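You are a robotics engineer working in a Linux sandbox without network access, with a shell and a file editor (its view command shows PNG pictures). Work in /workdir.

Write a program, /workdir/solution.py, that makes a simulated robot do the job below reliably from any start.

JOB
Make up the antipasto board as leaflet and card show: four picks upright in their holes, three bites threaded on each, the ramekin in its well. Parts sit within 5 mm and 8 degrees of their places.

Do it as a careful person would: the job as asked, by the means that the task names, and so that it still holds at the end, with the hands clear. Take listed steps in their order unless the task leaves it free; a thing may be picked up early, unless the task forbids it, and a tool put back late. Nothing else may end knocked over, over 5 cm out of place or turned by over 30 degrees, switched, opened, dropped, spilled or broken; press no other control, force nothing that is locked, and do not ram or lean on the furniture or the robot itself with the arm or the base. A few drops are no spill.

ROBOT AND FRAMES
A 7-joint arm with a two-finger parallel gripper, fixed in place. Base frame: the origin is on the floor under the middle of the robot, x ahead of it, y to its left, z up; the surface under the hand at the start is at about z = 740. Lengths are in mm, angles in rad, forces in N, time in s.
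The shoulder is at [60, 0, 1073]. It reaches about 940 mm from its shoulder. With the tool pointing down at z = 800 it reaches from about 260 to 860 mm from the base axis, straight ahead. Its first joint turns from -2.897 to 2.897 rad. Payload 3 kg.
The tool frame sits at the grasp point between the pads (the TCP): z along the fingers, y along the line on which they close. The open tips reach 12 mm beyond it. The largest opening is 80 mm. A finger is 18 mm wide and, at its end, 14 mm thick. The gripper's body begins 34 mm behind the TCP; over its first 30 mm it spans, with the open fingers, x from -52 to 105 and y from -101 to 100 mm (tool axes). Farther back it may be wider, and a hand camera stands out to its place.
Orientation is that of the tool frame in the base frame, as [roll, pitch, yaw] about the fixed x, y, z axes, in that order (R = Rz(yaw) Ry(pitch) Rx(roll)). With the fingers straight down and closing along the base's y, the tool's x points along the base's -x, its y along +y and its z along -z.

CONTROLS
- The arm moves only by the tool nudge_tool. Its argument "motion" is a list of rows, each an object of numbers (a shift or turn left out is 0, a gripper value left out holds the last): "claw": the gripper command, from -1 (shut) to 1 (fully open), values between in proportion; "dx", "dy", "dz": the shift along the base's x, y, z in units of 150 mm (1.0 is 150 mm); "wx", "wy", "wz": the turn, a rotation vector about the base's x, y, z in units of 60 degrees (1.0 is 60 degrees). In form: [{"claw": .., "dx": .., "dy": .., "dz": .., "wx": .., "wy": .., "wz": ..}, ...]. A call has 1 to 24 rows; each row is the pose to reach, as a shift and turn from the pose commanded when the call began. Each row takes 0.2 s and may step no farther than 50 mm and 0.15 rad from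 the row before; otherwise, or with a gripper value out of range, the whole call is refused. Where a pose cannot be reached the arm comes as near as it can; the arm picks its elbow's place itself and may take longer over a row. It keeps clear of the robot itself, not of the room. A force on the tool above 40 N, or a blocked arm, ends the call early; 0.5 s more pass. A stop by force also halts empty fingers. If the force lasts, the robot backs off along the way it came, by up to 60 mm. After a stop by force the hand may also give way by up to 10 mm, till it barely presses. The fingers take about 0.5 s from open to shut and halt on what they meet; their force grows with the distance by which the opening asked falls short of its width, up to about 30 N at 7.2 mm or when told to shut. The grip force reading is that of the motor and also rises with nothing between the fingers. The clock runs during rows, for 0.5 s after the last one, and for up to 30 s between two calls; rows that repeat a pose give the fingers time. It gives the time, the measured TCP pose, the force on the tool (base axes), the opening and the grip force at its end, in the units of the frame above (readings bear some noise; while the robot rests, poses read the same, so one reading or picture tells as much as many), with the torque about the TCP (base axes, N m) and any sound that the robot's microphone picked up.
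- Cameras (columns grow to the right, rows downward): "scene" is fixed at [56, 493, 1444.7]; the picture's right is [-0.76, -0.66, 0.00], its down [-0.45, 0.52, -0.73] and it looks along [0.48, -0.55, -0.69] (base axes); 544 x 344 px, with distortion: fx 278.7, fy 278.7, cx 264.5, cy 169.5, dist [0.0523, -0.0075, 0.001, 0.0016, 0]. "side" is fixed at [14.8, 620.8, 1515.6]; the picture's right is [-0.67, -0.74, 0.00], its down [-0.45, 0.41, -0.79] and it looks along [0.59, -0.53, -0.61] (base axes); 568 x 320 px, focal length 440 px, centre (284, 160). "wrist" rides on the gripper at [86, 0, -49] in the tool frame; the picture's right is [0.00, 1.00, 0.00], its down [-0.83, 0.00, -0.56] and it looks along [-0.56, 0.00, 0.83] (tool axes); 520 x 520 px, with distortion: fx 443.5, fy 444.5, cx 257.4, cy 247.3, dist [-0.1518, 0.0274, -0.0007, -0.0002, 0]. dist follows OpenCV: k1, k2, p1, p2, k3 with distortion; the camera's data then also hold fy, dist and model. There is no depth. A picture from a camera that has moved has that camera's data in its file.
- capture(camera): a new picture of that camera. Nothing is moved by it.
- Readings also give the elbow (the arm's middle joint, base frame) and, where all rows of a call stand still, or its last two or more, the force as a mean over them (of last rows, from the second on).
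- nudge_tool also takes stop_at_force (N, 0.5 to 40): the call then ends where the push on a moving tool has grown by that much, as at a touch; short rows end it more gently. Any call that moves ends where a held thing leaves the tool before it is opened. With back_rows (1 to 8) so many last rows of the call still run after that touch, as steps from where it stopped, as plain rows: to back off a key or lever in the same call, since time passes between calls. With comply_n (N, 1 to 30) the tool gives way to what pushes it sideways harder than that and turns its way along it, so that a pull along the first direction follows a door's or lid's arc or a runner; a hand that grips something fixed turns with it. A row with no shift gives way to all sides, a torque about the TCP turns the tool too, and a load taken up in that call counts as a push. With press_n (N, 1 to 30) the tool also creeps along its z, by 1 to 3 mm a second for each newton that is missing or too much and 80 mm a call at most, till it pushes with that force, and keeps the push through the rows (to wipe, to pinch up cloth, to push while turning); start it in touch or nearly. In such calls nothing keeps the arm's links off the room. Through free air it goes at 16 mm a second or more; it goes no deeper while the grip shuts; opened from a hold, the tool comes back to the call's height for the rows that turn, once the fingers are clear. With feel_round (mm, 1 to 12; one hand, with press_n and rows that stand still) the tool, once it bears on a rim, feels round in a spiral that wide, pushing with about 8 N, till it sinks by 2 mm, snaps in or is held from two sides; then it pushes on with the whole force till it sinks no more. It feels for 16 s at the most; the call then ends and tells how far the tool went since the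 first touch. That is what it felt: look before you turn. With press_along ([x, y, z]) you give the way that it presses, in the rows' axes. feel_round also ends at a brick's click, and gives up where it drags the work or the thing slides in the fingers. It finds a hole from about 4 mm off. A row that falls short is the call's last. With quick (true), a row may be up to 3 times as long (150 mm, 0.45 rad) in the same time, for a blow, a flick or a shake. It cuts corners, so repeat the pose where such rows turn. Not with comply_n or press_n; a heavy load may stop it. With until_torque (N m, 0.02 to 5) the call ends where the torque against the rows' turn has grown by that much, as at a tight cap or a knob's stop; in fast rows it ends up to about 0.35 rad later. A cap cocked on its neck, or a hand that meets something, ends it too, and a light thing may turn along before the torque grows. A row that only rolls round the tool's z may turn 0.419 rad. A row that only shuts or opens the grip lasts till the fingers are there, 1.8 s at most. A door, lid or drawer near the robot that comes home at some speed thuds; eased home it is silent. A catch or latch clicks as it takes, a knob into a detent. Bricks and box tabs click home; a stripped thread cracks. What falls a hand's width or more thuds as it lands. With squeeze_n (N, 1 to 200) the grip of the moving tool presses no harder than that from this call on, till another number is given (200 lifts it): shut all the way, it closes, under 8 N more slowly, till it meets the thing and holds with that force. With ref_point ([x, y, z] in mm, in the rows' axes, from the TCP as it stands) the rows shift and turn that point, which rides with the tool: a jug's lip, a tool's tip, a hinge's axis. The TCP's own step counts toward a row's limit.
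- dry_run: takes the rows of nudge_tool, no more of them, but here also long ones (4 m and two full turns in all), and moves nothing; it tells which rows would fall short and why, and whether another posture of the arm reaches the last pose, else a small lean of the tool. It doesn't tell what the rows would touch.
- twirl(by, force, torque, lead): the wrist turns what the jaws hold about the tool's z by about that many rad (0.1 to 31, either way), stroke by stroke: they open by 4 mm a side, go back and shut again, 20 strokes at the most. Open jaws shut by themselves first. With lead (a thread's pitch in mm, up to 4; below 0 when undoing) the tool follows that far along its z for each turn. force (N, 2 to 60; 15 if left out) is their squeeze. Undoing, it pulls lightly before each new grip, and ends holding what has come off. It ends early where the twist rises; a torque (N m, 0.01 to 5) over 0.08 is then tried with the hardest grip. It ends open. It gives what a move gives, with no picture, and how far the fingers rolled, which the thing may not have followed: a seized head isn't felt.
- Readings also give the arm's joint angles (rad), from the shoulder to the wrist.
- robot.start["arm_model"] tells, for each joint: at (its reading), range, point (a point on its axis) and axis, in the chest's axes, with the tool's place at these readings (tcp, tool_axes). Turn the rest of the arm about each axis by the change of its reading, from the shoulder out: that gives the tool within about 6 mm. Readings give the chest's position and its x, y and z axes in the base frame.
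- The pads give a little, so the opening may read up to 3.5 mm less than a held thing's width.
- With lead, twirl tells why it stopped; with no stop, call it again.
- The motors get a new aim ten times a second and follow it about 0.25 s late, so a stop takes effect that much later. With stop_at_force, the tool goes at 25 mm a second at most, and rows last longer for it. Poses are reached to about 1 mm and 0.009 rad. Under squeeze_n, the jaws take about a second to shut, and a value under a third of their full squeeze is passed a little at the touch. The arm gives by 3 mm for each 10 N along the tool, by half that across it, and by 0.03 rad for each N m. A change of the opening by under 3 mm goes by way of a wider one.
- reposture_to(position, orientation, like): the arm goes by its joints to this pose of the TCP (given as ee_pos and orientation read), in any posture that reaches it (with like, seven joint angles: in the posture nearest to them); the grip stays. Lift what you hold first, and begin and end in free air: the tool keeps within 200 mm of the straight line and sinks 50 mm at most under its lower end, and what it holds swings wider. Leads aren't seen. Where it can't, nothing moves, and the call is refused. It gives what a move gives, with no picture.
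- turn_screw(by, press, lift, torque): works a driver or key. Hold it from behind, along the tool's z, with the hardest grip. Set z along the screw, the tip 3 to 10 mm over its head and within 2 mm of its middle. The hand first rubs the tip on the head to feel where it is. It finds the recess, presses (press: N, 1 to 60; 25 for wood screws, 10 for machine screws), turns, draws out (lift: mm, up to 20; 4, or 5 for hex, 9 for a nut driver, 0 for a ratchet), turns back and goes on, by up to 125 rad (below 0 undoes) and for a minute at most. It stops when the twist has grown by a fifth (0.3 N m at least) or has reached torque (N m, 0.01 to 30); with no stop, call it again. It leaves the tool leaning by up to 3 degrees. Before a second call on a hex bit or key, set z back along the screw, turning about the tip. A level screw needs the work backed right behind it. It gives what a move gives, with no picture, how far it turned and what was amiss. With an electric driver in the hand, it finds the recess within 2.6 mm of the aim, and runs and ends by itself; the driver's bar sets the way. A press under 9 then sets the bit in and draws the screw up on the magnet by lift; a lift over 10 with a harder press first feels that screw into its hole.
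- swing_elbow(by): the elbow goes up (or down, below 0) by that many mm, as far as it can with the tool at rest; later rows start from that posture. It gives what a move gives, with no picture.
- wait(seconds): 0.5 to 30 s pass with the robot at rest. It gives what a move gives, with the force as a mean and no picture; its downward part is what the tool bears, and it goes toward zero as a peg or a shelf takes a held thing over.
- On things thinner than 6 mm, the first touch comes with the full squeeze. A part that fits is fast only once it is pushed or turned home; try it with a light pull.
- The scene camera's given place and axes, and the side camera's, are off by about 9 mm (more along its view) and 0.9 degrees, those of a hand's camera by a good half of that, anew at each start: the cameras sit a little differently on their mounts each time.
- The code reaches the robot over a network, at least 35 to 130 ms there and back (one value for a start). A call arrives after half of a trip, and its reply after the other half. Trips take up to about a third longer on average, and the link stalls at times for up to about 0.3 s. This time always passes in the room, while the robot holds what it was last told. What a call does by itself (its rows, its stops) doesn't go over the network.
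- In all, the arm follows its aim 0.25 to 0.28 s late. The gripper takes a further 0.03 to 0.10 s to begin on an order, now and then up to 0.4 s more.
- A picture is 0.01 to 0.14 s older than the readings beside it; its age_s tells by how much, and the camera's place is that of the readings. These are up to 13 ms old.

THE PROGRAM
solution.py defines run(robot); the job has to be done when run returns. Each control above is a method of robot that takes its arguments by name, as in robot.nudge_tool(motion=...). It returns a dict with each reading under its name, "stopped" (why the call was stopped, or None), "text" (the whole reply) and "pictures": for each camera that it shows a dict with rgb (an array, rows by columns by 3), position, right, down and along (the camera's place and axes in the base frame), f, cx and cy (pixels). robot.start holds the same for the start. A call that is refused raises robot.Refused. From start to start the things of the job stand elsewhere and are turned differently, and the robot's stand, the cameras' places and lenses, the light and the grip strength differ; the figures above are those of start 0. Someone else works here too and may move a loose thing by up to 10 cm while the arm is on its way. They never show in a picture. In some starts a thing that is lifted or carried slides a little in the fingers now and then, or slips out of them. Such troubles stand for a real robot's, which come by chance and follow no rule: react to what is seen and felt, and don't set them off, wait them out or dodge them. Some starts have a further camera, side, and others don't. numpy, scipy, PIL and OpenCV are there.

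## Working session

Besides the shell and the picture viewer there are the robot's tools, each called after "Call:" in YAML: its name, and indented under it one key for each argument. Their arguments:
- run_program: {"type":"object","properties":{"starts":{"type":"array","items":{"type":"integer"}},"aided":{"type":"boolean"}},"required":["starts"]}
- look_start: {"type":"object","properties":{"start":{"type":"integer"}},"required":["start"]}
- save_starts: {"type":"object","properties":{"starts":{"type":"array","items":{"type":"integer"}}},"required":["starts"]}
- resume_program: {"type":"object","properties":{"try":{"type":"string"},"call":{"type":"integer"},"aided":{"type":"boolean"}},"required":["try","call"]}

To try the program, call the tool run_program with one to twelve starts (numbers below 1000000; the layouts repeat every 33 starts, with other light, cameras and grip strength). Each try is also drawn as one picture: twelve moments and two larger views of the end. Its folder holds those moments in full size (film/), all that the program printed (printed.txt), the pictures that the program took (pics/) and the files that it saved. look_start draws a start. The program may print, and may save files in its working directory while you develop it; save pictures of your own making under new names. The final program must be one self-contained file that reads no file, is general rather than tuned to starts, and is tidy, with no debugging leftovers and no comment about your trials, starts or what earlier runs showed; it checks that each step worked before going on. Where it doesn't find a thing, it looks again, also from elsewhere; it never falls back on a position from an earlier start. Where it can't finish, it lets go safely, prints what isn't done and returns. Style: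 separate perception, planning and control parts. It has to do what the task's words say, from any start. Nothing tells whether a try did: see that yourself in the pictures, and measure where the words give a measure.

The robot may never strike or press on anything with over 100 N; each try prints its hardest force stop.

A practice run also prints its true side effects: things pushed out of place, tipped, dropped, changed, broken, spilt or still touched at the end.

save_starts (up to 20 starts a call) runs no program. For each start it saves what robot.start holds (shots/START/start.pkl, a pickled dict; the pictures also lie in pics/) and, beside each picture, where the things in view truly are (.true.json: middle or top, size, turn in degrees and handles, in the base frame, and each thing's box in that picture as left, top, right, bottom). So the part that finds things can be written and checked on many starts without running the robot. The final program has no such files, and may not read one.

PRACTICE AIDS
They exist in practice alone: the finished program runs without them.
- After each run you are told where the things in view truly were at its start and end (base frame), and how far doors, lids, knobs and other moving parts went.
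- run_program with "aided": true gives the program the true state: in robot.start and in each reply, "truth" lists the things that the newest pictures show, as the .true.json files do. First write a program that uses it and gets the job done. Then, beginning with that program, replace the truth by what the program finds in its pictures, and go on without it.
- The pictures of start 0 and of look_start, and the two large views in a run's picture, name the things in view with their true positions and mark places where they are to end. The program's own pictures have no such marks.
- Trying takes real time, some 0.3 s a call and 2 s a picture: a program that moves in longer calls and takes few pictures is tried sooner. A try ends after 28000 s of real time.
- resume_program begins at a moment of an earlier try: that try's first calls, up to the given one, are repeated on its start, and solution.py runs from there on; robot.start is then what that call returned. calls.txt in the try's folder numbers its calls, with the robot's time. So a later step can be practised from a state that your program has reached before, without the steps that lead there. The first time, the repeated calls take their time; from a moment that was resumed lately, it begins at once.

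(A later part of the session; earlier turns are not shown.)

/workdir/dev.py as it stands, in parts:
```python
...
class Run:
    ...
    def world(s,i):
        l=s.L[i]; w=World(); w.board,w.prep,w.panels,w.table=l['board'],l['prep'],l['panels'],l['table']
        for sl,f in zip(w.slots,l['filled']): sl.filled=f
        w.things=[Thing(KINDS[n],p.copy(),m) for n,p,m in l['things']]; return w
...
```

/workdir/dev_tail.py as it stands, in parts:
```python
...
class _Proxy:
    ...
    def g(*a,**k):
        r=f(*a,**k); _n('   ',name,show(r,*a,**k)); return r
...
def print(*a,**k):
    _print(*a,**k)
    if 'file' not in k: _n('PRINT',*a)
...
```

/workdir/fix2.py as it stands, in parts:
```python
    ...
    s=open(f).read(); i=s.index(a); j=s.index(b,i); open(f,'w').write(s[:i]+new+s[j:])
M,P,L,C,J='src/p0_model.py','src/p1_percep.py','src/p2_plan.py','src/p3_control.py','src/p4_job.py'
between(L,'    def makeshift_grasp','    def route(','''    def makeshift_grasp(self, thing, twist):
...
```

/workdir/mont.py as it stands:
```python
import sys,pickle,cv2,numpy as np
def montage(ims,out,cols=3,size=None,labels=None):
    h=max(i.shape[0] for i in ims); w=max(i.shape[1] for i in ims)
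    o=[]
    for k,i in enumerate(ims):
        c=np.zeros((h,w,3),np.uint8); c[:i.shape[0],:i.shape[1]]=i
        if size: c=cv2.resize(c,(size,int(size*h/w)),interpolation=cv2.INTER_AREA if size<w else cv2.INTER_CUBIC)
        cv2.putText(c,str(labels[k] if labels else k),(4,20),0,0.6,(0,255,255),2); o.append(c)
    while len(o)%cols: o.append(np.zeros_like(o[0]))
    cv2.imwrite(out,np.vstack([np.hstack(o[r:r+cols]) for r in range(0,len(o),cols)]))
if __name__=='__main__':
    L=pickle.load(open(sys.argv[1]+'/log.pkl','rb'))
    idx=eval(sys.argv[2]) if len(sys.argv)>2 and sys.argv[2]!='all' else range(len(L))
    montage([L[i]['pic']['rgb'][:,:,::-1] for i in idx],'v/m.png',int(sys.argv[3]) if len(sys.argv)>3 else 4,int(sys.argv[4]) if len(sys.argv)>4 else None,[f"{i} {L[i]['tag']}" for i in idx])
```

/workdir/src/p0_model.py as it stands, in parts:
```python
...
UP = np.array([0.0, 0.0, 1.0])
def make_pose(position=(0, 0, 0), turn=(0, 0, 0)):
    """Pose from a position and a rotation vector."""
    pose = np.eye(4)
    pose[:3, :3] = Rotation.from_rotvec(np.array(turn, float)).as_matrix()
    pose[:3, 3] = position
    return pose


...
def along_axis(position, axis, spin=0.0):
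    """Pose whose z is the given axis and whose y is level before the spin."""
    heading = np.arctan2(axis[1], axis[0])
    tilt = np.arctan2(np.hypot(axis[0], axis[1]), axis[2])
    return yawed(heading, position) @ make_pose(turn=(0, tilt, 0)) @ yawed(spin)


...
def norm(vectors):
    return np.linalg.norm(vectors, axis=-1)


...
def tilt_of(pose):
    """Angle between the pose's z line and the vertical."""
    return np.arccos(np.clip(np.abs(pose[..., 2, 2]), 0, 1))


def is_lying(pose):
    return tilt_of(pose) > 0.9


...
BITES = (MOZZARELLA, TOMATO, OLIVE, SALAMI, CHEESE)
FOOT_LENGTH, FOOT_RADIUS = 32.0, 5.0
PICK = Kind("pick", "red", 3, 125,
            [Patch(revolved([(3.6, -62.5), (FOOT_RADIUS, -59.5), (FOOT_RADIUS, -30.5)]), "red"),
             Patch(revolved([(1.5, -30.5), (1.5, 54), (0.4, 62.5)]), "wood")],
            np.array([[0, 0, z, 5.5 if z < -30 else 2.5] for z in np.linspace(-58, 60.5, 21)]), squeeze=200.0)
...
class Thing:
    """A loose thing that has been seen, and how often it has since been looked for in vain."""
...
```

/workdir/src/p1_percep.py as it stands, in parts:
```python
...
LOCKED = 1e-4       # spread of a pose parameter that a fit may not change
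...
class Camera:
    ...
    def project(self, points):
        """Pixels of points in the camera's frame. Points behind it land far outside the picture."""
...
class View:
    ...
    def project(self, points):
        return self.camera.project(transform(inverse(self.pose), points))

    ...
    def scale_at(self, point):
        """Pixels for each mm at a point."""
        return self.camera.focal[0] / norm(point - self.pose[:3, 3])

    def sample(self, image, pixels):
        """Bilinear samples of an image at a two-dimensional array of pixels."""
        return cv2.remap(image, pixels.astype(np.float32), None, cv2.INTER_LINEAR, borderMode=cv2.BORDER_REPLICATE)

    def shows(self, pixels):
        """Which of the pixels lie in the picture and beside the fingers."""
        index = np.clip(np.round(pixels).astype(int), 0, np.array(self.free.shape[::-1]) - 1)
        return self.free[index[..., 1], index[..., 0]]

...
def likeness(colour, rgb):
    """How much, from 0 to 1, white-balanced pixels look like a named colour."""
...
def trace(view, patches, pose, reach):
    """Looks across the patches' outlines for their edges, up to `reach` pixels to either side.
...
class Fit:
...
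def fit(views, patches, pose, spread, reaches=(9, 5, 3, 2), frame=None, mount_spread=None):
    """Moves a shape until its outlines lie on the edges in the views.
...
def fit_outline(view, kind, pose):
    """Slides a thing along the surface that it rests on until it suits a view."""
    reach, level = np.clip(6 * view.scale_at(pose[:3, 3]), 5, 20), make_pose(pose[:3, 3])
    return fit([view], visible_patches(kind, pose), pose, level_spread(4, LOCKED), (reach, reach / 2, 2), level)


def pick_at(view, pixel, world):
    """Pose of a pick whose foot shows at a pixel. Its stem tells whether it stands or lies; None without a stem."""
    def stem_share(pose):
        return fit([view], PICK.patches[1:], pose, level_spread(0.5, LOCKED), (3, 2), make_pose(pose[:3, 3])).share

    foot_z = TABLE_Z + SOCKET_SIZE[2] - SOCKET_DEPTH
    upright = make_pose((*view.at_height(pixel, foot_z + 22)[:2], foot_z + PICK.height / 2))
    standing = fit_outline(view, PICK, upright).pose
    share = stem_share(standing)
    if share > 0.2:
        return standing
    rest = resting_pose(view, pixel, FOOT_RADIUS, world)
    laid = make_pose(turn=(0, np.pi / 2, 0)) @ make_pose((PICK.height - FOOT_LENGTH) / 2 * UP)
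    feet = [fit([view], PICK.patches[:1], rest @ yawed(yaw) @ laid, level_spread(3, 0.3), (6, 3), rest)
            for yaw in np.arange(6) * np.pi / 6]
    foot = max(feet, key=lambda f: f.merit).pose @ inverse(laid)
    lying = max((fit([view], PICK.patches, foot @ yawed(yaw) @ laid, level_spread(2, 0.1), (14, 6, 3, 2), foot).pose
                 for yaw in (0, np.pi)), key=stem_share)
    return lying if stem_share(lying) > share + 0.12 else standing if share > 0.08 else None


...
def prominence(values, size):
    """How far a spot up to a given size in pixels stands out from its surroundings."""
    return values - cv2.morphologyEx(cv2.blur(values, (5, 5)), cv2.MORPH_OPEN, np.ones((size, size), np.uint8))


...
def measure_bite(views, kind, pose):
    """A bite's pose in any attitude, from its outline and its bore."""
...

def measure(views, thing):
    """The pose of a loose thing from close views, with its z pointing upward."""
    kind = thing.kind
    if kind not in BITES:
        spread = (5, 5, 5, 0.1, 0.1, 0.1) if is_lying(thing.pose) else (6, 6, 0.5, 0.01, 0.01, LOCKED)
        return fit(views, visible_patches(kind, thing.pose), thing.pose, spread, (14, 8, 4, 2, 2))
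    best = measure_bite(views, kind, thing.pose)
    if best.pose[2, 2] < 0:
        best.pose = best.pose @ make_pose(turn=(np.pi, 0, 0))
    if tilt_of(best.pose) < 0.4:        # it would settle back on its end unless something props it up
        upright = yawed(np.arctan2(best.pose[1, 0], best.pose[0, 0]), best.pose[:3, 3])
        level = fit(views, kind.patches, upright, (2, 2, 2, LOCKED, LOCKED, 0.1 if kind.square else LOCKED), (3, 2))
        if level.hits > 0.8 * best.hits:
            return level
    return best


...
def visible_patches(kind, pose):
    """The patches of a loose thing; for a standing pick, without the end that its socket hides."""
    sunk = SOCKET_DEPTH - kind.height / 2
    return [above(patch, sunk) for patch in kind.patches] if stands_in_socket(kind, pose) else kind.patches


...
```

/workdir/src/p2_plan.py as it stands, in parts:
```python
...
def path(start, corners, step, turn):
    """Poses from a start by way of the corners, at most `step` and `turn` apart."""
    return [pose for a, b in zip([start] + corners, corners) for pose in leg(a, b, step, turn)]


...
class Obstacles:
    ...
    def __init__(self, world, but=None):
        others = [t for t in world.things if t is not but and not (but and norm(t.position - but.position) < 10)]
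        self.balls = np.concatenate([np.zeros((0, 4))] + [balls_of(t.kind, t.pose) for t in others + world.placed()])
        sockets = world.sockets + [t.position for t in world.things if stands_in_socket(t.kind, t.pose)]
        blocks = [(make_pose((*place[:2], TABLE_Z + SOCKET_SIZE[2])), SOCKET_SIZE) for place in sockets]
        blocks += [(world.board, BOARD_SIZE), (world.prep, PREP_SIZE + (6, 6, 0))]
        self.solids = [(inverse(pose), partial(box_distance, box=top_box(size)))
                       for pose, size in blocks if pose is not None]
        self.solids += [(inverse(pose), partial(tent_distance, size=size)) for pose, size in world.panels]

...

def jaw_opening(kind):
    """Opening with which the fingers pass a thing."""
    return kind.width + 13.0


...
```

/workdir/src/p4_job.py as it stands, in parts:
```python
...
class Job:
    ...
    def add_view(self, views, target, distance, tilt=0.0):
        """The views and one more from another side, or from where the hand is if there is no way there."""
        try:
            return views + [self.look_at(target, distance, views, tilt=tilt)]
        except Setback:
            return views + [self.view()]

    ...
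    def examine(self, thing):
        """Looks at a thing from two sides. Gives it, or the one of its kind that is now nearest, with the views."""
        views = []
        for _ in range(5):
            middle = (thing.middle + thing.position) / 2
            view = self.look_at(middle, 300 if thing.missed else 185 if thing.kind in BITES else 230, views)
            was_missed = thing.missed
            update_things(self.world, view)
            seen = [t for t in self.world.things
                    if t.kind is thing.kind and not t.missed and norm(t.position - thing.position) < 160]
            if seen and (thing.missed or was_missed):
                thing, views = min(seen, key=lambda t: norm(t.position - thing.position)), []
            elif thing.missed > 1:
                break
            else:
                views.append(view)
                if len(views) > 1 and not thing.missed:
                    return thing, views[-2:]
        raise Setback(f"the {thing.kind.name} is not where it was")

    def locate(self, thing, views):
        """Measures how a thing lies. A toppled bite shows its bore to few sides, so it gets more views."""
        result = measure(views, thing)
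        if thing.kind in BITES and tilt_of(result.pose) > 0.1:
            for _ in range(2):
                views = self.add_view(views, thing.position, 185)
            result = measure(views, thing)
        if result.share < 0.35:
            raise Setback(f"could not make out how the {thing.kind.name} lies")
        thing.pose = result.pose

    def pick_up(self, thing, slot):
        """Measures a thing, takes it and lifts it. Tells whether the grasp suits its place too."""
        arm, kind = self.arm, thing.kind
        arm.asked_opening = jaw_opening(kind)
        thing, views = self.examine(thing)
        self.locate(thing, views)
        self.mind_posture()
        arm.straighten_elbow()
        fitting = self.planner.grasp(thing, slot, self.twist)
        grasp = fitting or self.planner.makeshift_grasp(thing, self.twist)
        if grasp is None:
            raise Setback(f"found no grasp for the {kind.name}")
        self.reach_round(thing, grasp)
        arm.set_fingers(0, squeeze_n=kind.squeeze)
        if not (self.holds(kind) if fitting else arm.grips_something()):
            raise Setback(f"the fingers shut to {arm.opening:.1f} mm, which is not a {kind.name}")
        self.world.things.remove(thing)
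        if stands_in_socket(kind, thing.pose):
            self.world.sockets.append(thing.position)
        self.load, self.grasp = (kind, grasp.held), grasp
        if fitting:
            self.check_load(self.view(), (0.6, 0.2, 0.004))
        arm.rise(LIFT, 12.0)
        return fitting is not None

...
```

View /workdir/runs/025_start89/film.png

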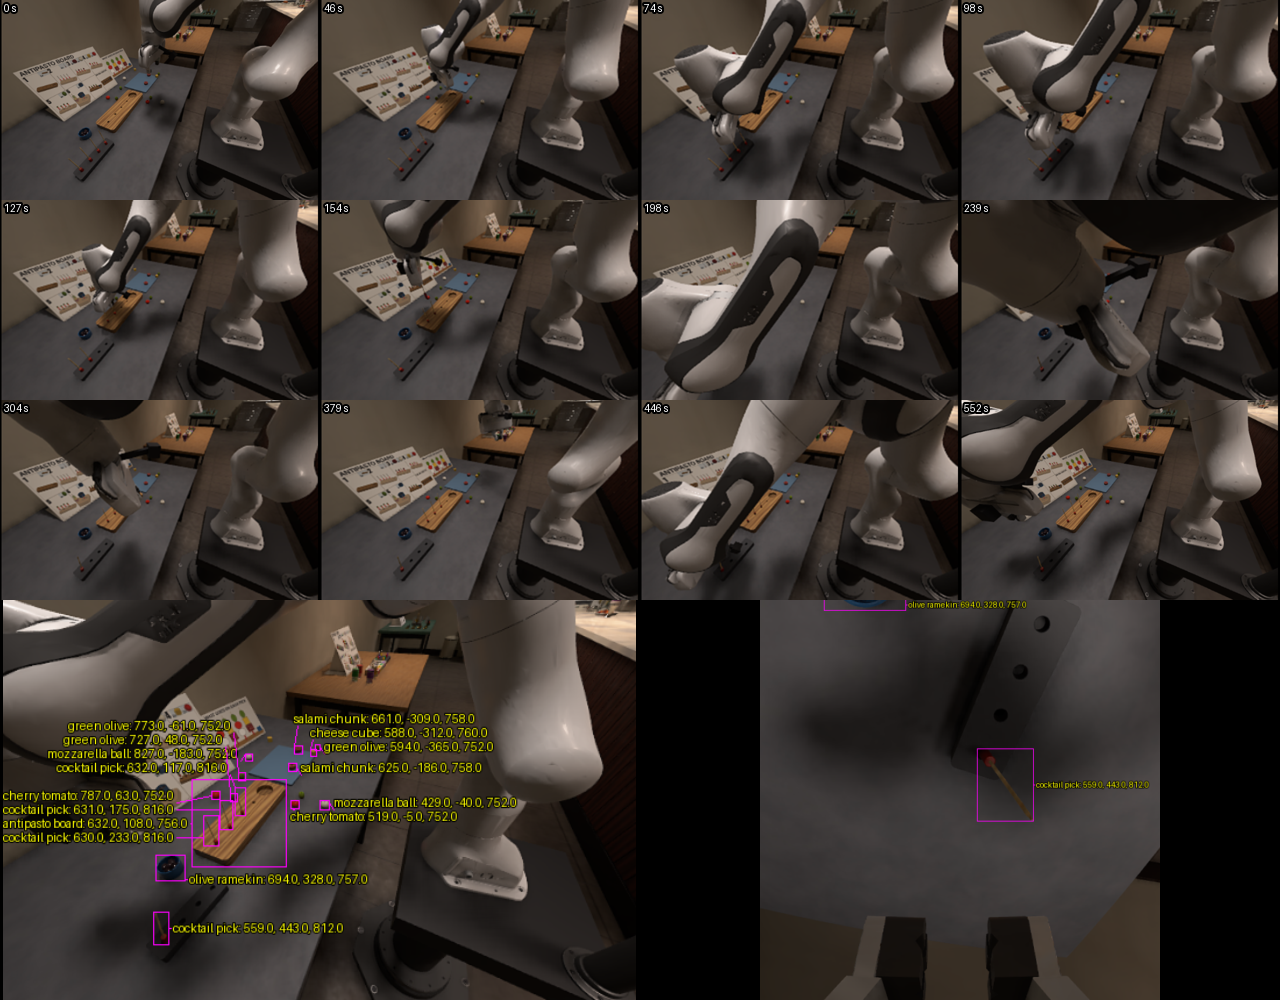

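```bash
cd /workdir && cat src/p0_model.py | sed -n 20,272p; cat dev.py; cat vw.py
```

```text
UP = np.array([0.0, 0.0, 1.0])


def make_pose(position=(0, 0, 0), turn=(0, 0, 0)):
    """Pose from a position and a rotation vector."""
    pose = np.eye(4)
    pose[:3, :3] = Rotation.from_rotvec(np.array(turn, float)).as_matrix()
    pose[:3, 3] = position
    return pose


def yawed(yaw, position=(0, 0, 0)):
    return make_pose(position, (0, 0, yaw))


def shifted(pose, shift):
    """The pose, moved along the base axes."""
    return make_pose(shift) @ pose


def along_axis(position, axis, spin=0.0):
    """Pose whose z is the given axis and whose y is level before the spin."""
    heading = np.arctan2(axis[1], axis[0])
    tilt = np.arctan2(np.hypot(axis[0], axis[1]), axis[2])
    return yawed(heading, position) @ make_pose(turn=(0, tilt, 0)) @ yawed(spin)


def transform(pose, points):
    """Maps n points by one pose or by a stack of poses."""
    return points @ np.swapaxes(pose[..., :3, :3], -1, -2) + pose[..., None, :3, 3]


def inverse(pose):
    return np.linalg.inv(pose)


def norm(vectors):
    return np.linalg.norm(vectors, axis=-1)


def wrap(angle):
    return (angle + np.pi) % (2 * np.pi) - np.pi


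def tilt_of(pose):
    """Angle between the pose's z line and the vertical."""
    return np.arccos(np.clip(np.abs(pose[..., 2, 2]), 0, 1))


def is_lying(pose):
    return tilt_of(pose) > 0.9


def turn_between(first, second):
    """Rotation vector, in base axes, from one pose to another."""
    return Rotation.from_matrix(second[..., :3, :3] @ np.swapaxes(first[..., :3, :3], -1, -2)).as_rotvec()


def revolved(profile, x=0.0):
    """Points on the circles of a list of (radius, height), about an upright axis at x."""
    angles = np.linspace(0, 2 * np.pi, 36, endpoint=False)
    return np.array([(x + r * np.cos(a), r * np.sin(a), z) for r, z in profile for a in angles])


def barrel(radius, pole_radius, height):
    """Points on an ellipsoid whose poles are cut flat."""
    last = np.arccos(pole_radius / radius)
    latitudes = np.linspace(-last, last, 15)
    return revolved(zip(radius * np.cos(latitudes), height / 2 * np.sin(latitudes) / np.sin(last)))


def slab(length, width, bottom, top, corner=0.0):
    """Points round a box with rounded upright edges."""
    angles, x, y = np.linspace(0, np.pi / 2, 7), length / 2 - corner, width / 2 - corner
    return np.array([(sx * (x + corner * np.cos(a)), sy * (y + corner * np.sin(a)), z)
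                     for sx, sy, z, a in product((-1, 1), (-1, 1), (bottom, top), angles)])


@dataclass(eq=False)
class Patch:
    """A convex piece of one colour. A hole shows only from the side that `facing` (z, +-1) names."""
    points: np.ndarray
    colour: str
    facing: int = 0


@dataclass(eq=False)
class Kind:
    """A sort of loose thing, with its middle at the origin and its axis along z."""
    name: str
    colour: str
    width: float
    height: float
    patches: list
    balls: np.ndarray           # spheres (x, y, z, radius) that cover it
    squeeze: float = 15.0
    square: bool = False


def bite(name, colour, width, height, body, bulk, square=False):
    bores = [Patch(revolved([(BORE_RADIUS, side * height / 2)]), "hole", side) for side in (1, -1)]
    return Kind(name, colour, width, height, [Patch(body, colour)] + bores, np.array([[0, 0, 0, bulk]]), square=square)


BORE_RADIUS = 3.7
MOZZARELLA = bite("mozzarella", "white", 28, 25, barrel(14.4, 7.4, 25), 14.5)
TOMATO = bite("tomato", "red", 26, 24, barrel(13.3, 6.3, 24), 13.5)
OLIVE = bite("olive", "green", 20, 25, barrel(10.2, 6.1, 25), 12.0)
SALAMI = bite("salami", "red", 32, 16, barrel(15.8, 14.8, 16), 17.0)
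CHEESE = bite("cheese", "yellow", 20, 20, slab(20, 20, -10, 10), 14.5, square=True)
BITES = (MOZZARELLA, TOMATO, OLIVE, SALAMI, CHEESE)

FOOT_LENGTH, FOOT_RADIUS = 32.0, 5.0
PICK = Kind("pick", "red", 3, 125,
            [Patch(revolved([(3.6, -62.5), (FOOT_RADIUS, -59.5), (FOOT_RADIUS, -30.5)]), "red"),
             Patch(revolved([(1.5, -30.5), (1.5, 54), (0.4, 62.5)]), "wood")],
            np.array([[0, 0, z, 5.5 if z < -30 else 2.5] for z in np.linspace(-58, 60.5, 21)]), squeeze=200.0)
RAMEKIN = Kind("ramekin", "blue", 52, 34, [Patch(revolved([(22.5, -17), (25.3, -13.5), (26, 17)]), "blue")],
               np.array([[*point, 9.5] for point in revolved([(17.5, -9), (17.5, 10)])[::3]]), squeeze=200.0)

# What the card shows on each pick, bottom bite first, from the far end of the board to the well.
RECIPE = ((MOZZARELLA, TOMATO, OLIVE), (SALAMI, CHEESE, OLIVE)) * 2

TABLE_Z = 740.0
ROBOT_RADIUS = 280.0

# Furniture has its origin in the middle of its top face. The board's x points to the well.
BOARD_SIZE = np.array([320.0, 120.0, 32.0])
HOLE_X, HOLE_RADIUS, HOLE_DEPTH = (-125.0, -67.0, -9.0, 49.0), 5.3, 18.0
WELL_X, WELL_RADIUS, WELL_DEPTH = 114.6, 27.5, 20.0
BOARD_BODY = Patch(slab(*BOARD_SIZE[:2], -BOARD_SIZE[2], 0, corner=14), "wood")
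BOARD_HOLES = [Patch(revolved([(HOLE_RADIUS, 0)], x), "hole", 1) for x in HOLE_X]
BOARD_WELL = Patch(revolved([(WELL_RADIUS, 0)], WELL_X), "rim", 1)
BOARD_OPENINGS = BOARD_HOLES + [BOARD_WELL]

PREP_SIZE = np.array([230.0, 185.0, 10.0])
PREP_BODY = Patch(slab(*PREP_SIZE[:2], -PREP_SIZE[2], 0), "blue")

# The pick stand, as one block round each of its sockets.
SOCKET_SIZE, SOCKET_DEPTH = np.array([54.0, 54.0, 22.0]), 12.0


def stands_in_socket(kind, pose):
    return kind is PICK and not is_lying(pose)


# Leaflet and card are tents. Their origin is the middle of the front foot; x points behind them.
PANEL_SIZES, PANEL_LEAN = ((420.0, 297.0), (260.0, 184.0)), 0.436


def panel_face(width, length):
    back, top = length * np.sin(PANEL_LEAN), length * np.cos(PANEL_LEAN)
    grid = product(np.linspace(0, 1, 12), np.linspace(-width / 2, width / 2, 12))
    return np.array([(share * back, y, share * top) for share, y in grid])


# The hand as boxes (lowest corner, highest corner) in the tool frame.
HAND_BODY = np.array([
    [(-21, -101, -100), (21, 101, -34)],    # palm
    [(-52, -24, -100), (-20, 24, -44)],     # lug on its back
    [(20, -15, -110), (70, 15, -68)],       # camera bracket
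    [(66, -16, -92), (108, 16, -48)],       # camera
    [(-46, -46, -160), (46, 46, -98)],      # flange
], float)
FINGER_REACH = 12.0


def finger_boxes(opening):
    half = opening / 2
    right = np.array([[(-9, half, -9), (9, half + 16, FINGER_REACH)], [(-10.5, half + 6, -34), (10.5, half + 27, -9)]])
    left = np.sort(right * [1, -1, 1], axis=1)
    return np.concatenate([right, left])


def box_corners(box):
    return np.array(list(product(*np.transpose(box))))


@dataclass(eq=False)
class Thing:
    """A loose thing that has been seen, and how often it has since been looked for in vain."""
    kind: Kind
    pose: np.ndarray
    missed: int = 0
    failures: int = 0
    tried: list = field(default_factory=list)       # tool poses of grasps that came to nothing

    @property
    def position(self):
        return self.pose[:3, 3]

    @property
    def middle(self):
        """The middle of its coloured part."""
        points = self.kind.patches[0].points
        return transform(self.pose, (points.min(axis=0) + points.max(axis=0))[None] / 2)[0]


@dataclass(eq=False)
class Slot:
    """A place in the finished board. Its pose is in the board's frame."""
    kind: Kind
    pose: np.ndarray
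    label: str
    filled: bool = False
    lean: np.ndarray = field(default_factory=lambda: np.zeros(3))       # for a bite: how far its pick's tip is aside


def leaflet_steps():
    """The places to fill, step by step: picks, bottom bites, middle bites, olives, ramekin."""
    pick_z = PICK.height / 2 - HOLE_DEPTH
    steps = [[Slot(PICK, make_pose((x, 0, pick_z)), f"pick {i + 1}") for i, x in enumerate(HOLE_X)]]
    for level in range(3):
        steps.append([])
        for i, (x, stack) in enumerate(zip(HOLE_X, RECIPE)):
            z = FOOT_LENGTH - HOLE_DEPTH + sum(kind.height for kind in stack[:level]) + stack[level].height / 2
            steps[-1].append(Slot(stack[level], make_pose((x, 0, z)), f"{stack[level].name} on pick {i + 1}"))
    return steps + [[Slot(RAMEKIN, make_pose((WELL_X, 0, RAMEKIN.height / 2 - WELL_DEPTH)), "ramekin in its well")]]


@dataclass(eq=False)
class World:
    """What is known of the table."""
    steps: list = field(default_factory=leaflet_steps)
    table: np.ndarray = None                        # outline
    board: np.ndarray = None
    prep: np.ndarray = None
    panels: list = field(default_factory=list)      # (pose, size)
    sockets: list = field(default_factory=list)     # where picks have stood in the stand
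    things: list = field(default_factory=list)

    @property
    def slots(self):
        return [slot for step in self.steps for slot in step]

    def stack_of(self, slot):
        """All the places over the same hole as this one."""
        return [other for other in self.slots if other.pose[0, 3] == slot.pose[0, 3]]

    def placed(self):
        return [Thing(slot.kind, self.board @ slot.pose) for slot in self.slots if slot.filled]

    def table_margin(self, position):
        """How far a point lies within the table's edge and outside the robot's own foot."""
        within_edge = cv2.pointPolygonTest(self.table, tuple(map(float, position[:2])), True)
        return min(within_edge, norm(position[:2]) - ROBOT_RADIUS)

    def support_z(self, position):
        """Height of the surface under a point."""
        for pose, size in ((self.board, BOARD_SIZE), (self.prep, PREP_SIZE)):
            if pose is not None and np.all(np.abs(transform(inverse(pose), position[None])[0, :2]) < size[:2] / 2):
                return pose[2, 3]
        return TABLE_Z
import pickle,glob,numpy as np,cv2,time,sys
from mont import montage
exec(''.join(open(f).read() for f in sorted(glob.glob('/workdir/src/p*.py'))))
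np.set_printoptions(precision=2,suppress=True,linewidth=200)
KINDS={k.name:k for k in BITES+(PICK,RAMEKIN)}
def T_of(l):
    T=np.eye(4); T[:3,:3]=l['R']; T[:3,3]=l['p']; return T
class Run:
    def __init__(s,run):
        A=pickle.load(open(f'runs/{run}/log.pkl','rb')); s.L=[l for l in A if l['cam']=='wrist']; s.truth0=next((l['truth'] for l in A if l['cam']=='start'),None)
        S=s.S=pickle.load(open(f'runs/{run}/start.pkl','rb')); s.cam=Camera(S['pictures']['wrist'],make_pose(S['ee_pos'],Rotation.from_euler('xyz',S['orientation']).as_rotvec()))
        s.nominal=s.cam.mount.copy(); s.cam.mount=s.L[-1]['mount'].copy(); s.cam.slack=1.5
    def view(s,i):
        l=s.L[i]; return View(s.cam,cv2.imdecode(l['pic']['png'],1),T_of(l),l['last'].get('opening',80))
    def world(s,i):
        l=s.L[i]; w=World(); w.board,w.prep,w.panels,w.table=l['board'],l['prep'],l['panels'],l['table']
        for sl,f in zip(w.slots,l['filled']): sl.filled=f
        w.things=[Thing(KINDS[n],p.copy(),m) for n,p,m in l['things']]; return w
    def find(s,word): return [i for i,l in enumerate(s.L) if word in l['tag']]
def canvas(v,z=1,gain=1.5):
    im=(v.rgb[:,:,::-1]*gain*(0.6+0.4*v.free[...,None])).clip(0,255).astype(np.uint8); return cv2.resize(im,None,fx=z,fy=z,interpolation=cv2.INTER_CUBIC)
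def draw(im,v,patches,pose,z=1,col=(0,255,255),sp=4):
    for p in patches:
        P=transform(pose,p.points); s=v.pose[:3,3]-P.mean(0)
        if p.facing and p.facing*pose[:3,2]@s<0.1*norm(s): continue
        for u in outline(v,P,sp)[1]:
            if abs(u).max()<2000: cv2.circle(im,(int((u[0]+.5)*z),int((u[1]+.5)*z)),0 if z<2 else 1,col,-1)
def crop(im,v,pt,half,z=1):
    u=(v.project(np.array([pt],float))[0]*z).astype(int); p=cv2.copyMakeBorder(im,*[half*z]*4,cv2.BORDER_CONSTANT); u=np.clip(u,0,im.shape[0]-1); return p[u[1]:u[1]+2*half*z,u[0]:u[0]+2*half*z]
from dev import *
ims=[];lab=[]
for a in sys.argv[3:]:
    run,idx=a.split(':'); r=Run(run)
    for i in eval('['+idx+']'):
        v=r.view(i); im=canvas(v,1,1.4); l=r.L[i]
        for n,p,m in l['things']: draw(im,v,KINDS[n].patches[:1],p,1,(255,0,255),8)
        ims.append(im); lab.append(f"{run.split('t')[-1]}:{i} {l['tag'][:22]}")
montage(ims,'v/m.png',int(sys.argv[1]),int(sys.argv[2]),lab)
```

```bash
cd /workdir && python3 - <<'E'
from dev import *
r=Run('025_start89')
for i in (30,31,33,39,40,47):
    print(i,[t for t in r.L[i]['truth'] if 'pick' in t['name'] and t['centre'][1]>400])
E
python3 vw.py 4 390 025_start89:31,32,33,35,39,40,47,41
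```

```text
30 [{'name': 'cocktail pick', 'centre': [569.0, 451.0, 813.0], 'size': [10.0, 10.0, 125.0], 'yaw': -94.0, 'tilt': 0, 'foot_top_z': [750.0, 875.0]}]
31 [{'name': 'cocktail pick', 'centre': [561.0, 443.0, 812.0], 'size': [10.0, 10.0, 125.0], 'yaw': -79.0, 'tilt': 11, 'foot_top_z': [749.0, 875.0]}]
33 [{'name': 'cocktail pick', 'centre': [561.0, 443.0, 812.0], 'size': [10.0, 10.0, 125.0], 'yaw': -79.0, 'tilt': 11, 'foot_top_z': [749.0, 875.0]}]
39 [{'name': 'cocktail pick', 'centre': [561.0, 443.0, 812.0], 'size': [10.0, 10.0, 125.0], 'yaw': -79.0, 'tilt': 11, 'foot_top_z': [749.0, 875.0]}]
40 [{'name': 'cocktail pick', 'centre': [561.0, 443.0, 812.0], 'size': [10.0, 10.0, 125.0], 'yaw': -79.0, 'tilt': 11, 'foot_top_z': [749.0, 875.0]}]
47 [{'name': 'cocktail pick', 'centre': [559.0, 443.0, 812.0], 'size': [10.0, 10.0, 125.0], 'yaw': -51.0, 'tilt': 13, 'foot_top_z': [750.0, 874.0]}]
```

View /workdir/v/m.png

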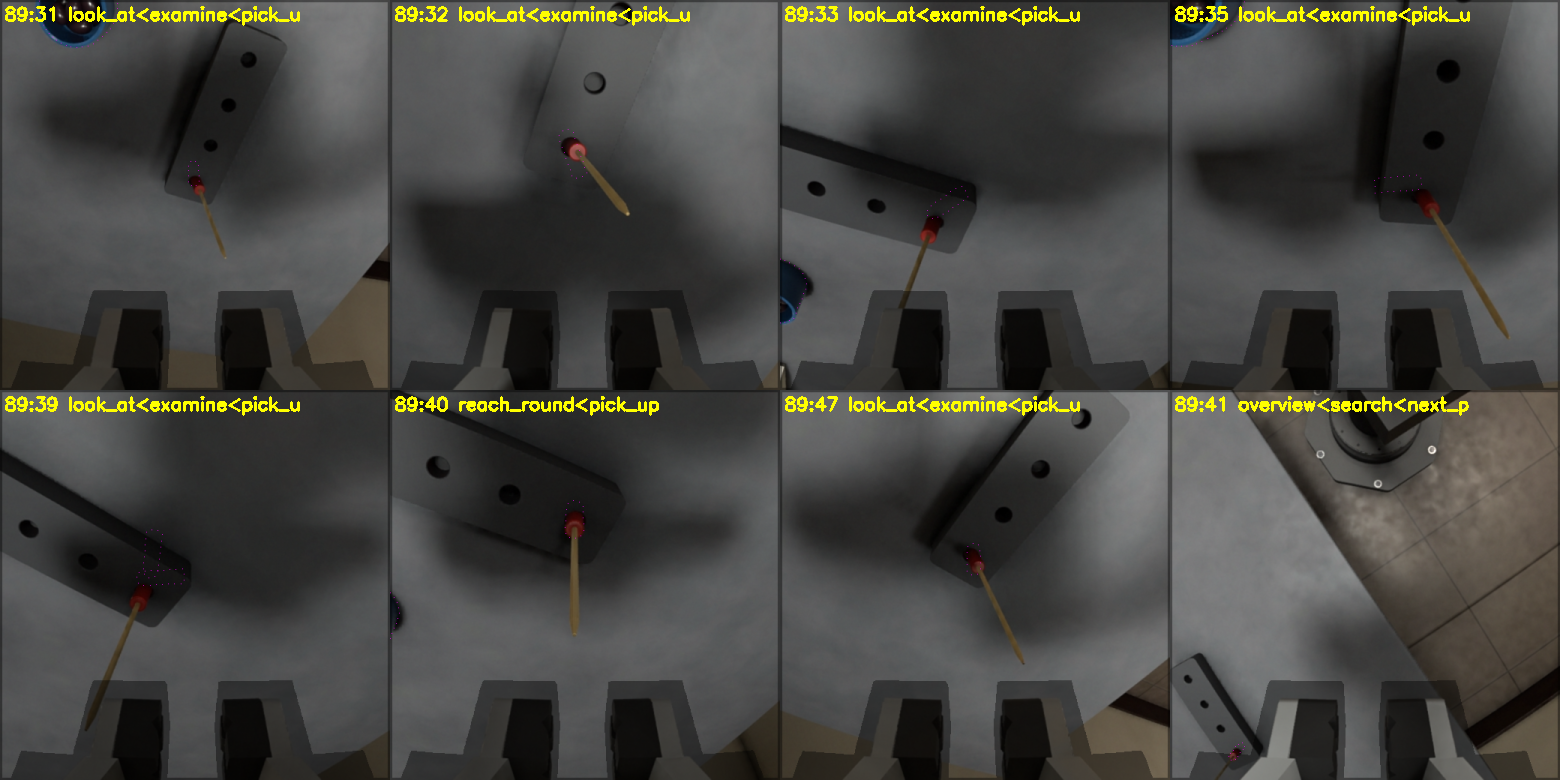

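```bash
cd /workdir && cp -r src src_025 && python3 - <<'E'
import re
def sub(p,old,new):
    s=open(p).read(); assert s.count(old)==1,(p,old,s.count(old)); open(p,'w').write(s.replace(old,new))
sub('src/p0_model.py','return kind is PICK and not is_lying(pose)','return kind is PICK and tilt_of(pose) < 0.4')
sub('src/p1_percep.py','''    standing = fit_outline(view, PICK, upright).pose
    share = stem_share(standing)
    if share > 0.2:
        return standing
''','''    standing = fit_outline(view, PICK, upright).pose
    share = stem_share(standing)
    if share > 0.2:
        return standing
    if any(norm(upright[:2, 3] - socket[:2]) < 10 for socket in world.sockets):     # it leans in its socket
        return upright
''')
sub('src/p1_percep.py','''def measure(views, thing):
    """The pose of a loose thing from close views, with its z pointing upward."""
    kind = thing.kind
    if kind not in BITES:
        spread = (5, 5, 5, 0.1, 0.1, 0.1) if is_lying(thing.pose) else (6, 6, 0.5, 0.01, 0.01, LOCKED)
        return fit(views, visible_patches(kind, thing.pose), thing.pose, spread, (14, 8, 4, 2, 2))
    best = measure_bite(views, kind, thing.pose)
''','''def stripe_evidence(views, points, colour, width):
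    """How plainly the views show a stripe of a colour and a width at each of a two-dimensional array of points."""
    total = 0.0
    for view in views:
        size, pixels = width * view.scale_at(points.mean(axis=(0, 1))), view.project(points)
        stripes = prominence(likeness(colour, view.rgb).astype(np.float32), int(2.5 * size))
        total += view.sample(cv2.GaussianBlur(stripes, (0, 0), 0.4 * size), pixels) * view.shows(pixels)
    return total


def measure_pick(views, near):
    """A pick's pose in any attitude: its foot is where the views agree on red, and its stem leads away from there."""
    offsets = np.array(list(product(np.arange(-24.0, 25.0, 2.0), repeat=3)))
    red = stripe_evidence(views, near + offsets[:, None], "red", 2 * FOOT_RADIUS)[:, 0]
    foot = near + offsets[np.argmax(red * np.exp(-0.5 * (norm(offsets) / 40) ** 2))]
    angles = np.array(list(product(np.arange(0, 1.9, 0.025), np.arange(0, 2 * np.pi, 0.025))))
    axes = Rotation.from_euler("yz", angles).apply(UP)
    wood = stripe_evidence(views, foot + axes[:, None] * np.arange(24.0, 104.0, 6.0)[:, None], "wood", 4.0)
    pose = along_axis(foot, axes[np.argmax(wood.sum(axis=1))])
    starts = [pose @ make_pose((PICK.height / 2 - up_the_foot) * UP) for up_the_foot in (10, 18, 26)]
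    return max((fit(views, visible_patches(PICK, start), start, (4, 4, 4, 0.06, 0.06, LOCKED), (10, 6, 3, 2, 2))
                for start in starts), key=lambda f: f.merit)


def measure(views, thing):
    """The pose of a loose thing from close views. A bite's z points upward."""
    kind = thing.kind
    if kind not in BITES:
        spread = (5, 5, 5, 0.1, 0.1, 0.1) if is_lying(thing.pose) else (6, 6, 0.5, 0.01, 0.01, LOCKED)
        plain = fit(views, visible_patches(kind, thing.pose), thing.pose, spread, (14, 8, 4, 2, 2))
        if kind is PICK and plain.share < 0.7:
            return max(plain, measure_pick(views, thing.middle), key=lambda f: f.merit)
        return plain
    best = measure_bite(views, kind, thing.pose)
''')
E
cat > t_pick.py <<'E'
from dev import *
import re,os
# every examine of a pick: use the last two views before each 'measure pick' line
def cases(run):
    L=open(f'runs/{run}/trace.txt').read().split('\n'); pics=[]
    for l in L:
        m=re.match(r'\d+ pic (\d+) (\S+)',l)
        if m: pics.append(int(m[1]))
        m=re.match(r'\s+measure pick .*tilt (\d+) share ([\d.]+)',l)
        if m: yield pics[-2:],int(m[1]),float(m[2])
mode=sys.argv[1]; n=0
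for run in sorted(os.listdir('runs')):
    if run[:3] not in sys.argv[2:] or not os.path.exists(f'runs/{run}/log.pkl'): continue
    cs=[c for c in cases(run) if (mode=='odd')==(c[1]>3 or c[2]<0.7)]
    if mode!='odd': cs=cs[n%4:n%4+1]; n+=1
    if not cs: continue
    r=Run(run)
    for idx,tilt,share in cs:
        r.cam.mount=r.L[idx[-1]]['mount'].copy()
        w=r.world(idx[-1]); views=[r.view(i) for i in idx]
        th=Thing(PICK,r.L[idx[-1]]['thing'][2].copy())
        tr=min([t for t in r.L[idx[-1]]['truth']+r.L[idx[0]]['truth'] if 'pick' in t['name']],key=lambda t:norm(t['centre']-th.position),default=None)
        t0=time.time(); g=measure_pick(views,th.middle); dt=time.time()-t0
        tr=min([t for t in r.L[idx[-1]]['truth']+r.L[idx[0]]['truth'] if 'pick' in t['name']],key=lambda t:norm(t['centre']-g.pose[:3,3]),default=None)
        print(run,idx,'old',tilt,share,'| new tilt %.1f share %.2f/%d'%(np.degrees(tilt_of(g.pose)),g.share,g.tried),'err',tr and np.round(g.pose[:3,3]-tr['centre'],1),'true tilt',tr and tr['tilt'],'%.1fs'%dt)
E
python3 t_pick.py odd 015 017 019 020 024 025; python3 t_pick.py normal 025
```

```text
024_start77 [32, 33] old 0 0.44 | new tilt 0.2 share 0.90/181 err [ 0.3 -0.1  1.3] true tilt 0 0.5s
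025_start89 [32, 33] old 0 0.13 | new tilt 11.0 share 0.87/158 err [0.5 0.3 1. ] true tilt 11 0.3s
025_start89 [34, 35] old 82 0.34 | new tilt 11.0 share 0.92/219 err [ 0.4 -0.1  0.9] true tilt 11 0.4s
025_start89 [38, 39] old 6 0.45 | new tilt 11.0 share 0.90/182 err [0.4 0.1 1.2] true tilt 11 0.3s
025_start89 [46, 47] old 86 0.31 | new tilt 12.8 share 0.90/169 err [ 0.3 -0.   0.5] true tilt 13 0.2s
025_start89 [53, 54] old 84 0.32 | new tilt 12.8 share 0.90/164 err [-0.  -0.   0.7] true tilt 13 0.2s
025_start89 [60, 61] old 83 0.33 | new tilt 12.8 share 0.88/163 err [ 0.  -0.   0.3] true tilt 13 0.2s
025_start89 [68, 69] old 85 0.29 | new tilt 12.9 share 0.90/145 err [ 0.3 -0.1  1.1] true tilt 13 0.2s
025_start89 [76, 77] old 81 0.32 | new tilt 12.8 share 0.89/170 err [0.4 0.1 0.4] true tilt 13 0.2s
025_start89 [78, 79] old 3 0.41 | new tilt 12.7 share 0.91/193 err [0.2 0.6 0.4] true tilt 13 0.2s
025_start89 [81, 82] old 1 0.49 | new tilt 12.7 share 0.88/186 err [0.  0.5 0.1] true tilt 13 0.2s
025_start89 [84, 85] old 6 0.45 | new tilt 12.8 share 0.90/182 err [0.4 0.2 0.4] true tilt 13 0.2s
025_start89 [92, 93] old 83 0.33 | new tilt 12.7 share 0.90/169 err [0.3 0.2 0.5] true tilt 13 0.2s
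025_start89 [99, 100] old 86 0.34 | new tilt 12.9 share 0.90/180 err [-0.1  0.1  0.6] true tilt 13 0.2s
025_start89 [106, 107] old 84 0.22 | new tilt 12.7 share 0.91/209 err [0.2 0.2 0.5] true tilt 13 0.2s
025_start84 [10, 11] old 0 0.92 | new tilt 0.1 share 0.92/192 err [0.1 0.1 1.1] true tilt 0 0.3s
025_start86 [15, 16] old 0 0.88 | new tilt 0.1 share 0.88/192 err [-0.   0.3  0.9] true tilt 0 0.2s
025_start87 [22, 23] old 0 0.78 | new tilt 0.3 share 0.78/194 err [ 0.2 -0.2  1.3] true tilt 0 0.3s
025_start88 [27, 28] old 0 0.86 | new tilt 0.2 share 0.87/192 err [-0.1 -0.3  0.8] true tilt 0 0.3s
025_start89 [9, 10] old 0 0.92 | new tilt 0.1 share 0.92/192 err [-0.2  0.   1.2] true tilt 0 0.2s
025_start90 [15, 16] old 0 0.8 | new tilt 0.2 share 0.80/192 err [-0.4  0.3  1. ] true tilt 0 0.2s
025_start91 [22, 23] old 0 0.92 | new tilt 0.0 share 0.92/191 err [0.3 0.  0.5] true tilt 0 0.2s
025_start92 [28, 29] old 0 0.77 | new tilt 0.2 share 0.78/191 err [-0.2 -0.2  1. ] true tilt 0 0.2s
025_start93 [9, 10] old 0 0.87 | new tilt 0.2 share 0.87/194 err [ 0.5 -0.3  1. ] true tilt 0 0.3s
025_start94 [16, 17] old 0 0.79 | new tilt 0.1 share 0.80/190 err [0.5 0.5 0.8] true tilt 0 0.3s
025_start95 [21, 22] old 0 0.76 | new tilt 0.2 share 0.77/190 err [-0.3 -0.1  0.6] true tilt 0 0.2s
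025_start98 [28, 29] old 0 0.82 | new tilt 0.1 share 0.82/192 err [-0.4  0.1  0.9] true tilt 0 0.2s
```

```bash
cd /workdir && python3 - <<'E'
def sub(p,old,new):
    s=open(p).read(); assert s.count(old)==1,(p,old,s.count(old)); open(p,'w').write(s.replace(old,new))
sub('src/p2_plan.py','[t.position for t in world.things if stands_in_socket','[t.middle for t in world.things if stands_in_socket')
sub('src/p4_job.py','self.world.sockets.append(thing.position)','self.world.sockets.append(thing.middle)')
sub('src/p4_job.py','''        """Measures how a thing lies. A toppled bite shows its bore to few sides, so it gets more views."""
        result = measure(views, thing)
        if thing.kind in BITES and tilt_of(result.pose) > 0.1:
            for _ in range(2):
                views = self.add_view(views, thing.position, 185)
            result = measure(views, thing)
        if result.share < 0.35:
''','''        """Measures how a thing lies. One that is not upright is harder to make out, so it gets more views."""
        result = measure(views, thing)
        if tilt_of(result.pose) > 0.1:
            if result.share > 0.5:
                thing.pose = result.pose
            for _ in range(2):
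                views = self.add_view(views, thing.position, viewing_distance(thing.kind))
            result = measure(views, thing)
        if result.share < 0.35:
''')
sub('src/p4_job.py','300 if thing.missed else 185 if thing.kind in BITES else 230, views)','300 if thing.missed else viewing_distance(thing.kind), views)')
sub('src/p2_plan.py','''def jaw_opening(kind):''','''def viewing_distance(kind):
    return 185.0 if kind in BITES else 230.0


def jaw_opening(kind):''')
E
grep -c "measure pick.*tilt [5-9][0-9]" runs/*/trace.txt | grep -v ":0"; cat test_tail2.py; cat src/p3_control.py
```

```text
runs/013_start5/trace.txt:2
runs/025_start89/trace.txt:9

def _test_run(self):
    arm=self.arm; K=self.planner.kinematics
    def show(t): print(t,np.round(arm.reading['joint angles'],2).tolist(),arm.reading['ee_pos'])
    self.survey(); slot,thing=self.next_part(self.world.steps[3]); self.pick_up(thing,slot); self.rise_clear(1000)
    arm.move([from_polar((400,0.5,1050,0,0,0,0))]); arm.straighten_elbow()
    arm.move([from_polar((346,0.76,973,1.81,0,0,0))]); arm.straighten_elbow()
    arm.move([from_polar((332,0.49,830,-2.6,0,-0.55,0))]); show('low')
    with suppress(Setback): arm.rise(170)
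    show('risen')
    rest = from_polar((530, polar(self.arm.aim)[1], TABLE_Z + 360, 0, 0, 0, 0)); q1=K.joints_for(rest[None])[0][0]
    with suppress(Setback): arm.move([rest])
    show('went')
    try: arm.reposture(rest,q1); show('direct ok'); return
    except Setback as e: print('direct',e)
    for share in (1/3,1/2,1):
        q0=np.array(arm.reading['joint angles']); q=q0+share*(q1-q0)
        try: arm.reposture(K.forward(q[None])[0][0],q); show(f'{share} ok {q.round(2)}')
        except Setback as e: print(share,q.round(2),e)
Job.run=_test_run; Job.finish=lambda self:None


# ======================================================================================
# Control: moving the arm and the fingers
# ======================================================================================

class Setback(Exception):
    """A step did not work out. The job may try it again."""


class DeadEnd(Exception):
    """Something has gone wrong that the job cannot make good."""


class Arm:
    """Turns tool poses into calls of the robot and keeps track of the pose that it was told."""

    ROWS, SHIFT_UNIT, TURN_UNIT, FULL_OPENING = 24, 150.0, np.pi / 3, 80.0

    def __init__(self, robot):
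        self.robot, self.reading = robot, robot.start
        self.aim, self.checks = self.pose, 0
        self.asked_opening = min(self.opening, self.FULL_OPENING)

    @property
    def pose(self):
        return make_pose(self.reading["ee_pos"], Rotation.from_euler("xyz", self.reading["orientation"]).as_rotvec())

    @property
    def opening(self):
        return float(self.reading["opening"])

    @property
    def span(self):
        """The widest that the fingers will stand during the next move."""
        return max(self.opening, self.asked_opening)

    def call(self, control, **arguments):
        try:
            self.reading = control(**arguments)
        except self.robot.Refused as refusal:
            raise Setback(f"the robot refused a call ({refusal})") from refusal

    def row(self, pose):
        shift, turn = (pose - self.aim)[:3, 3] / self.SHIFT_UNIT, turn_between(self.aim, pose) / self.TURN_UNIT
        values = (2 * self.asked_opening / self.FULL_OPENING - 1, *shift, *turn)
        return dict(zip(("claw", "dx", "dy", "dz", "wx", "wy", "wz"), map(float, values)))

    def follow(self, poses, **options):
        """Runs through the poses, one row each. Tells whether it got to the end."""
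        while poses:
            far = np.flatnonzero(norm(turn_between(self.aim, np.array(poses))) > 2.6)
            count = min([self.ROWS, len(poses), *far[:1]])
            self.call(self.robot.nudge_tool, motion=[self.row(pose) for pose in poses[:count]], **options)
            if self.reading["stopped"]:
                return False
            self.aim, poses = poses[count - 1], poses[count:]
        return True

    def correct_aim(self):
        """Each arrival scatters a little; their mean tells where the arm is really being held."""
        shift, turn = (self.pose - self.aim)[:3, 3], turn_between(self.aim, self.pose)
        self.checks = 0 if norm(shift) > 4 or norm(turn) > 0.04 else self.checks + 1
        share = max(1 / (self.checks + 1), 0.15)
        attitude = make_pose(turn=turn_between(np.eye(4), self.aim))
        self.aim = make_pose(self.aim[:3, 3] + share * shift, share * turn) @ attitude

    def forget_aim(self):
        self.aim, self.checks = self.pose, 0

    def move(self, corners, step=42.0, turn=0.135):
        """Goes through free air by way of the corners."""
        poses = path(self.aim, corners, step, turn)
        if not self.follow(poses + poses[-1:]):
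            self.forget_aim()
            raise Setback(f"the arm was stopped on its way ({self.reading['stopped']})")
        self.correct_aim()
        if norm((self.pose - corners[-1])[:3, 3]) > 10:
            raise Setback("the arm fell short of its pose")

    def rise(self, height, step=20.0):
        self.move([shifted(self.aim, height * UP)], step)

    def lower(self, z, force, step):
        """Goes straight down to a height or until a touch. Gives the height that is left."""
        heights = np.linspace(0, z - self.aim[2, 3], int(abs(z - self.aim[2, 3]) / step) + 2)[1:]
        if not self.follow([shifted(self.aim, height * UP) for height in heights], stop_at_force=force):
            self.aim[2, 3] = self.pose[2, 3]
        return self.pose[2, 3] - z

    def set_fingers(self, opening, **options):
        self.asked_opening = float(np.clip(opening, 0, self.FULL_OPENING))
        self.follow([self.aim.copy()] * 2, **options)

    def grips_something(self):
        """Whether the shut fingers still stand apart once they have come to rest."""
        if self.asked_opening > 0:
            return False
        self.forget_aim()
        self.set_fingers(0)
        return self.opening > 1.0

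    def straighten_elbow(self):
        """Swings the elbow back up, where the planner expects it, if it has drifted aside."""
        joints = self.reading["joint angles"]
        if abs(np.sin(joints[2]) * np.sin(joints[1])) > 0.12:
            self.call(self.robot.swing_elbow, by=150)
            self.forget_aim()

    @property
    def is_contorted(self):
        """Whether the shoulder or the wrist has flipped over, which brings the joints near their limits."""
        joints = self.reading["joint angles"]
        return abs(joints[2]) > 1.4 or abs(joints[4]) > 2.3 or joints[5] < 0.0

    def reposture(self, pose, joints):
        angles = Rotation.from_matrix(pose[:3, :3]).as_euler("xyz")
        self.call(self.robot.reposture_to,
                  position=pose[:3, 3].tolist(), orientation=angles.tolist(), like=joints.tolist())
        self.forget_aim()

    def picture(self):
        return self.robot.capture(camera="wrist")["pictures"]["wrist"]["rgb"]
```

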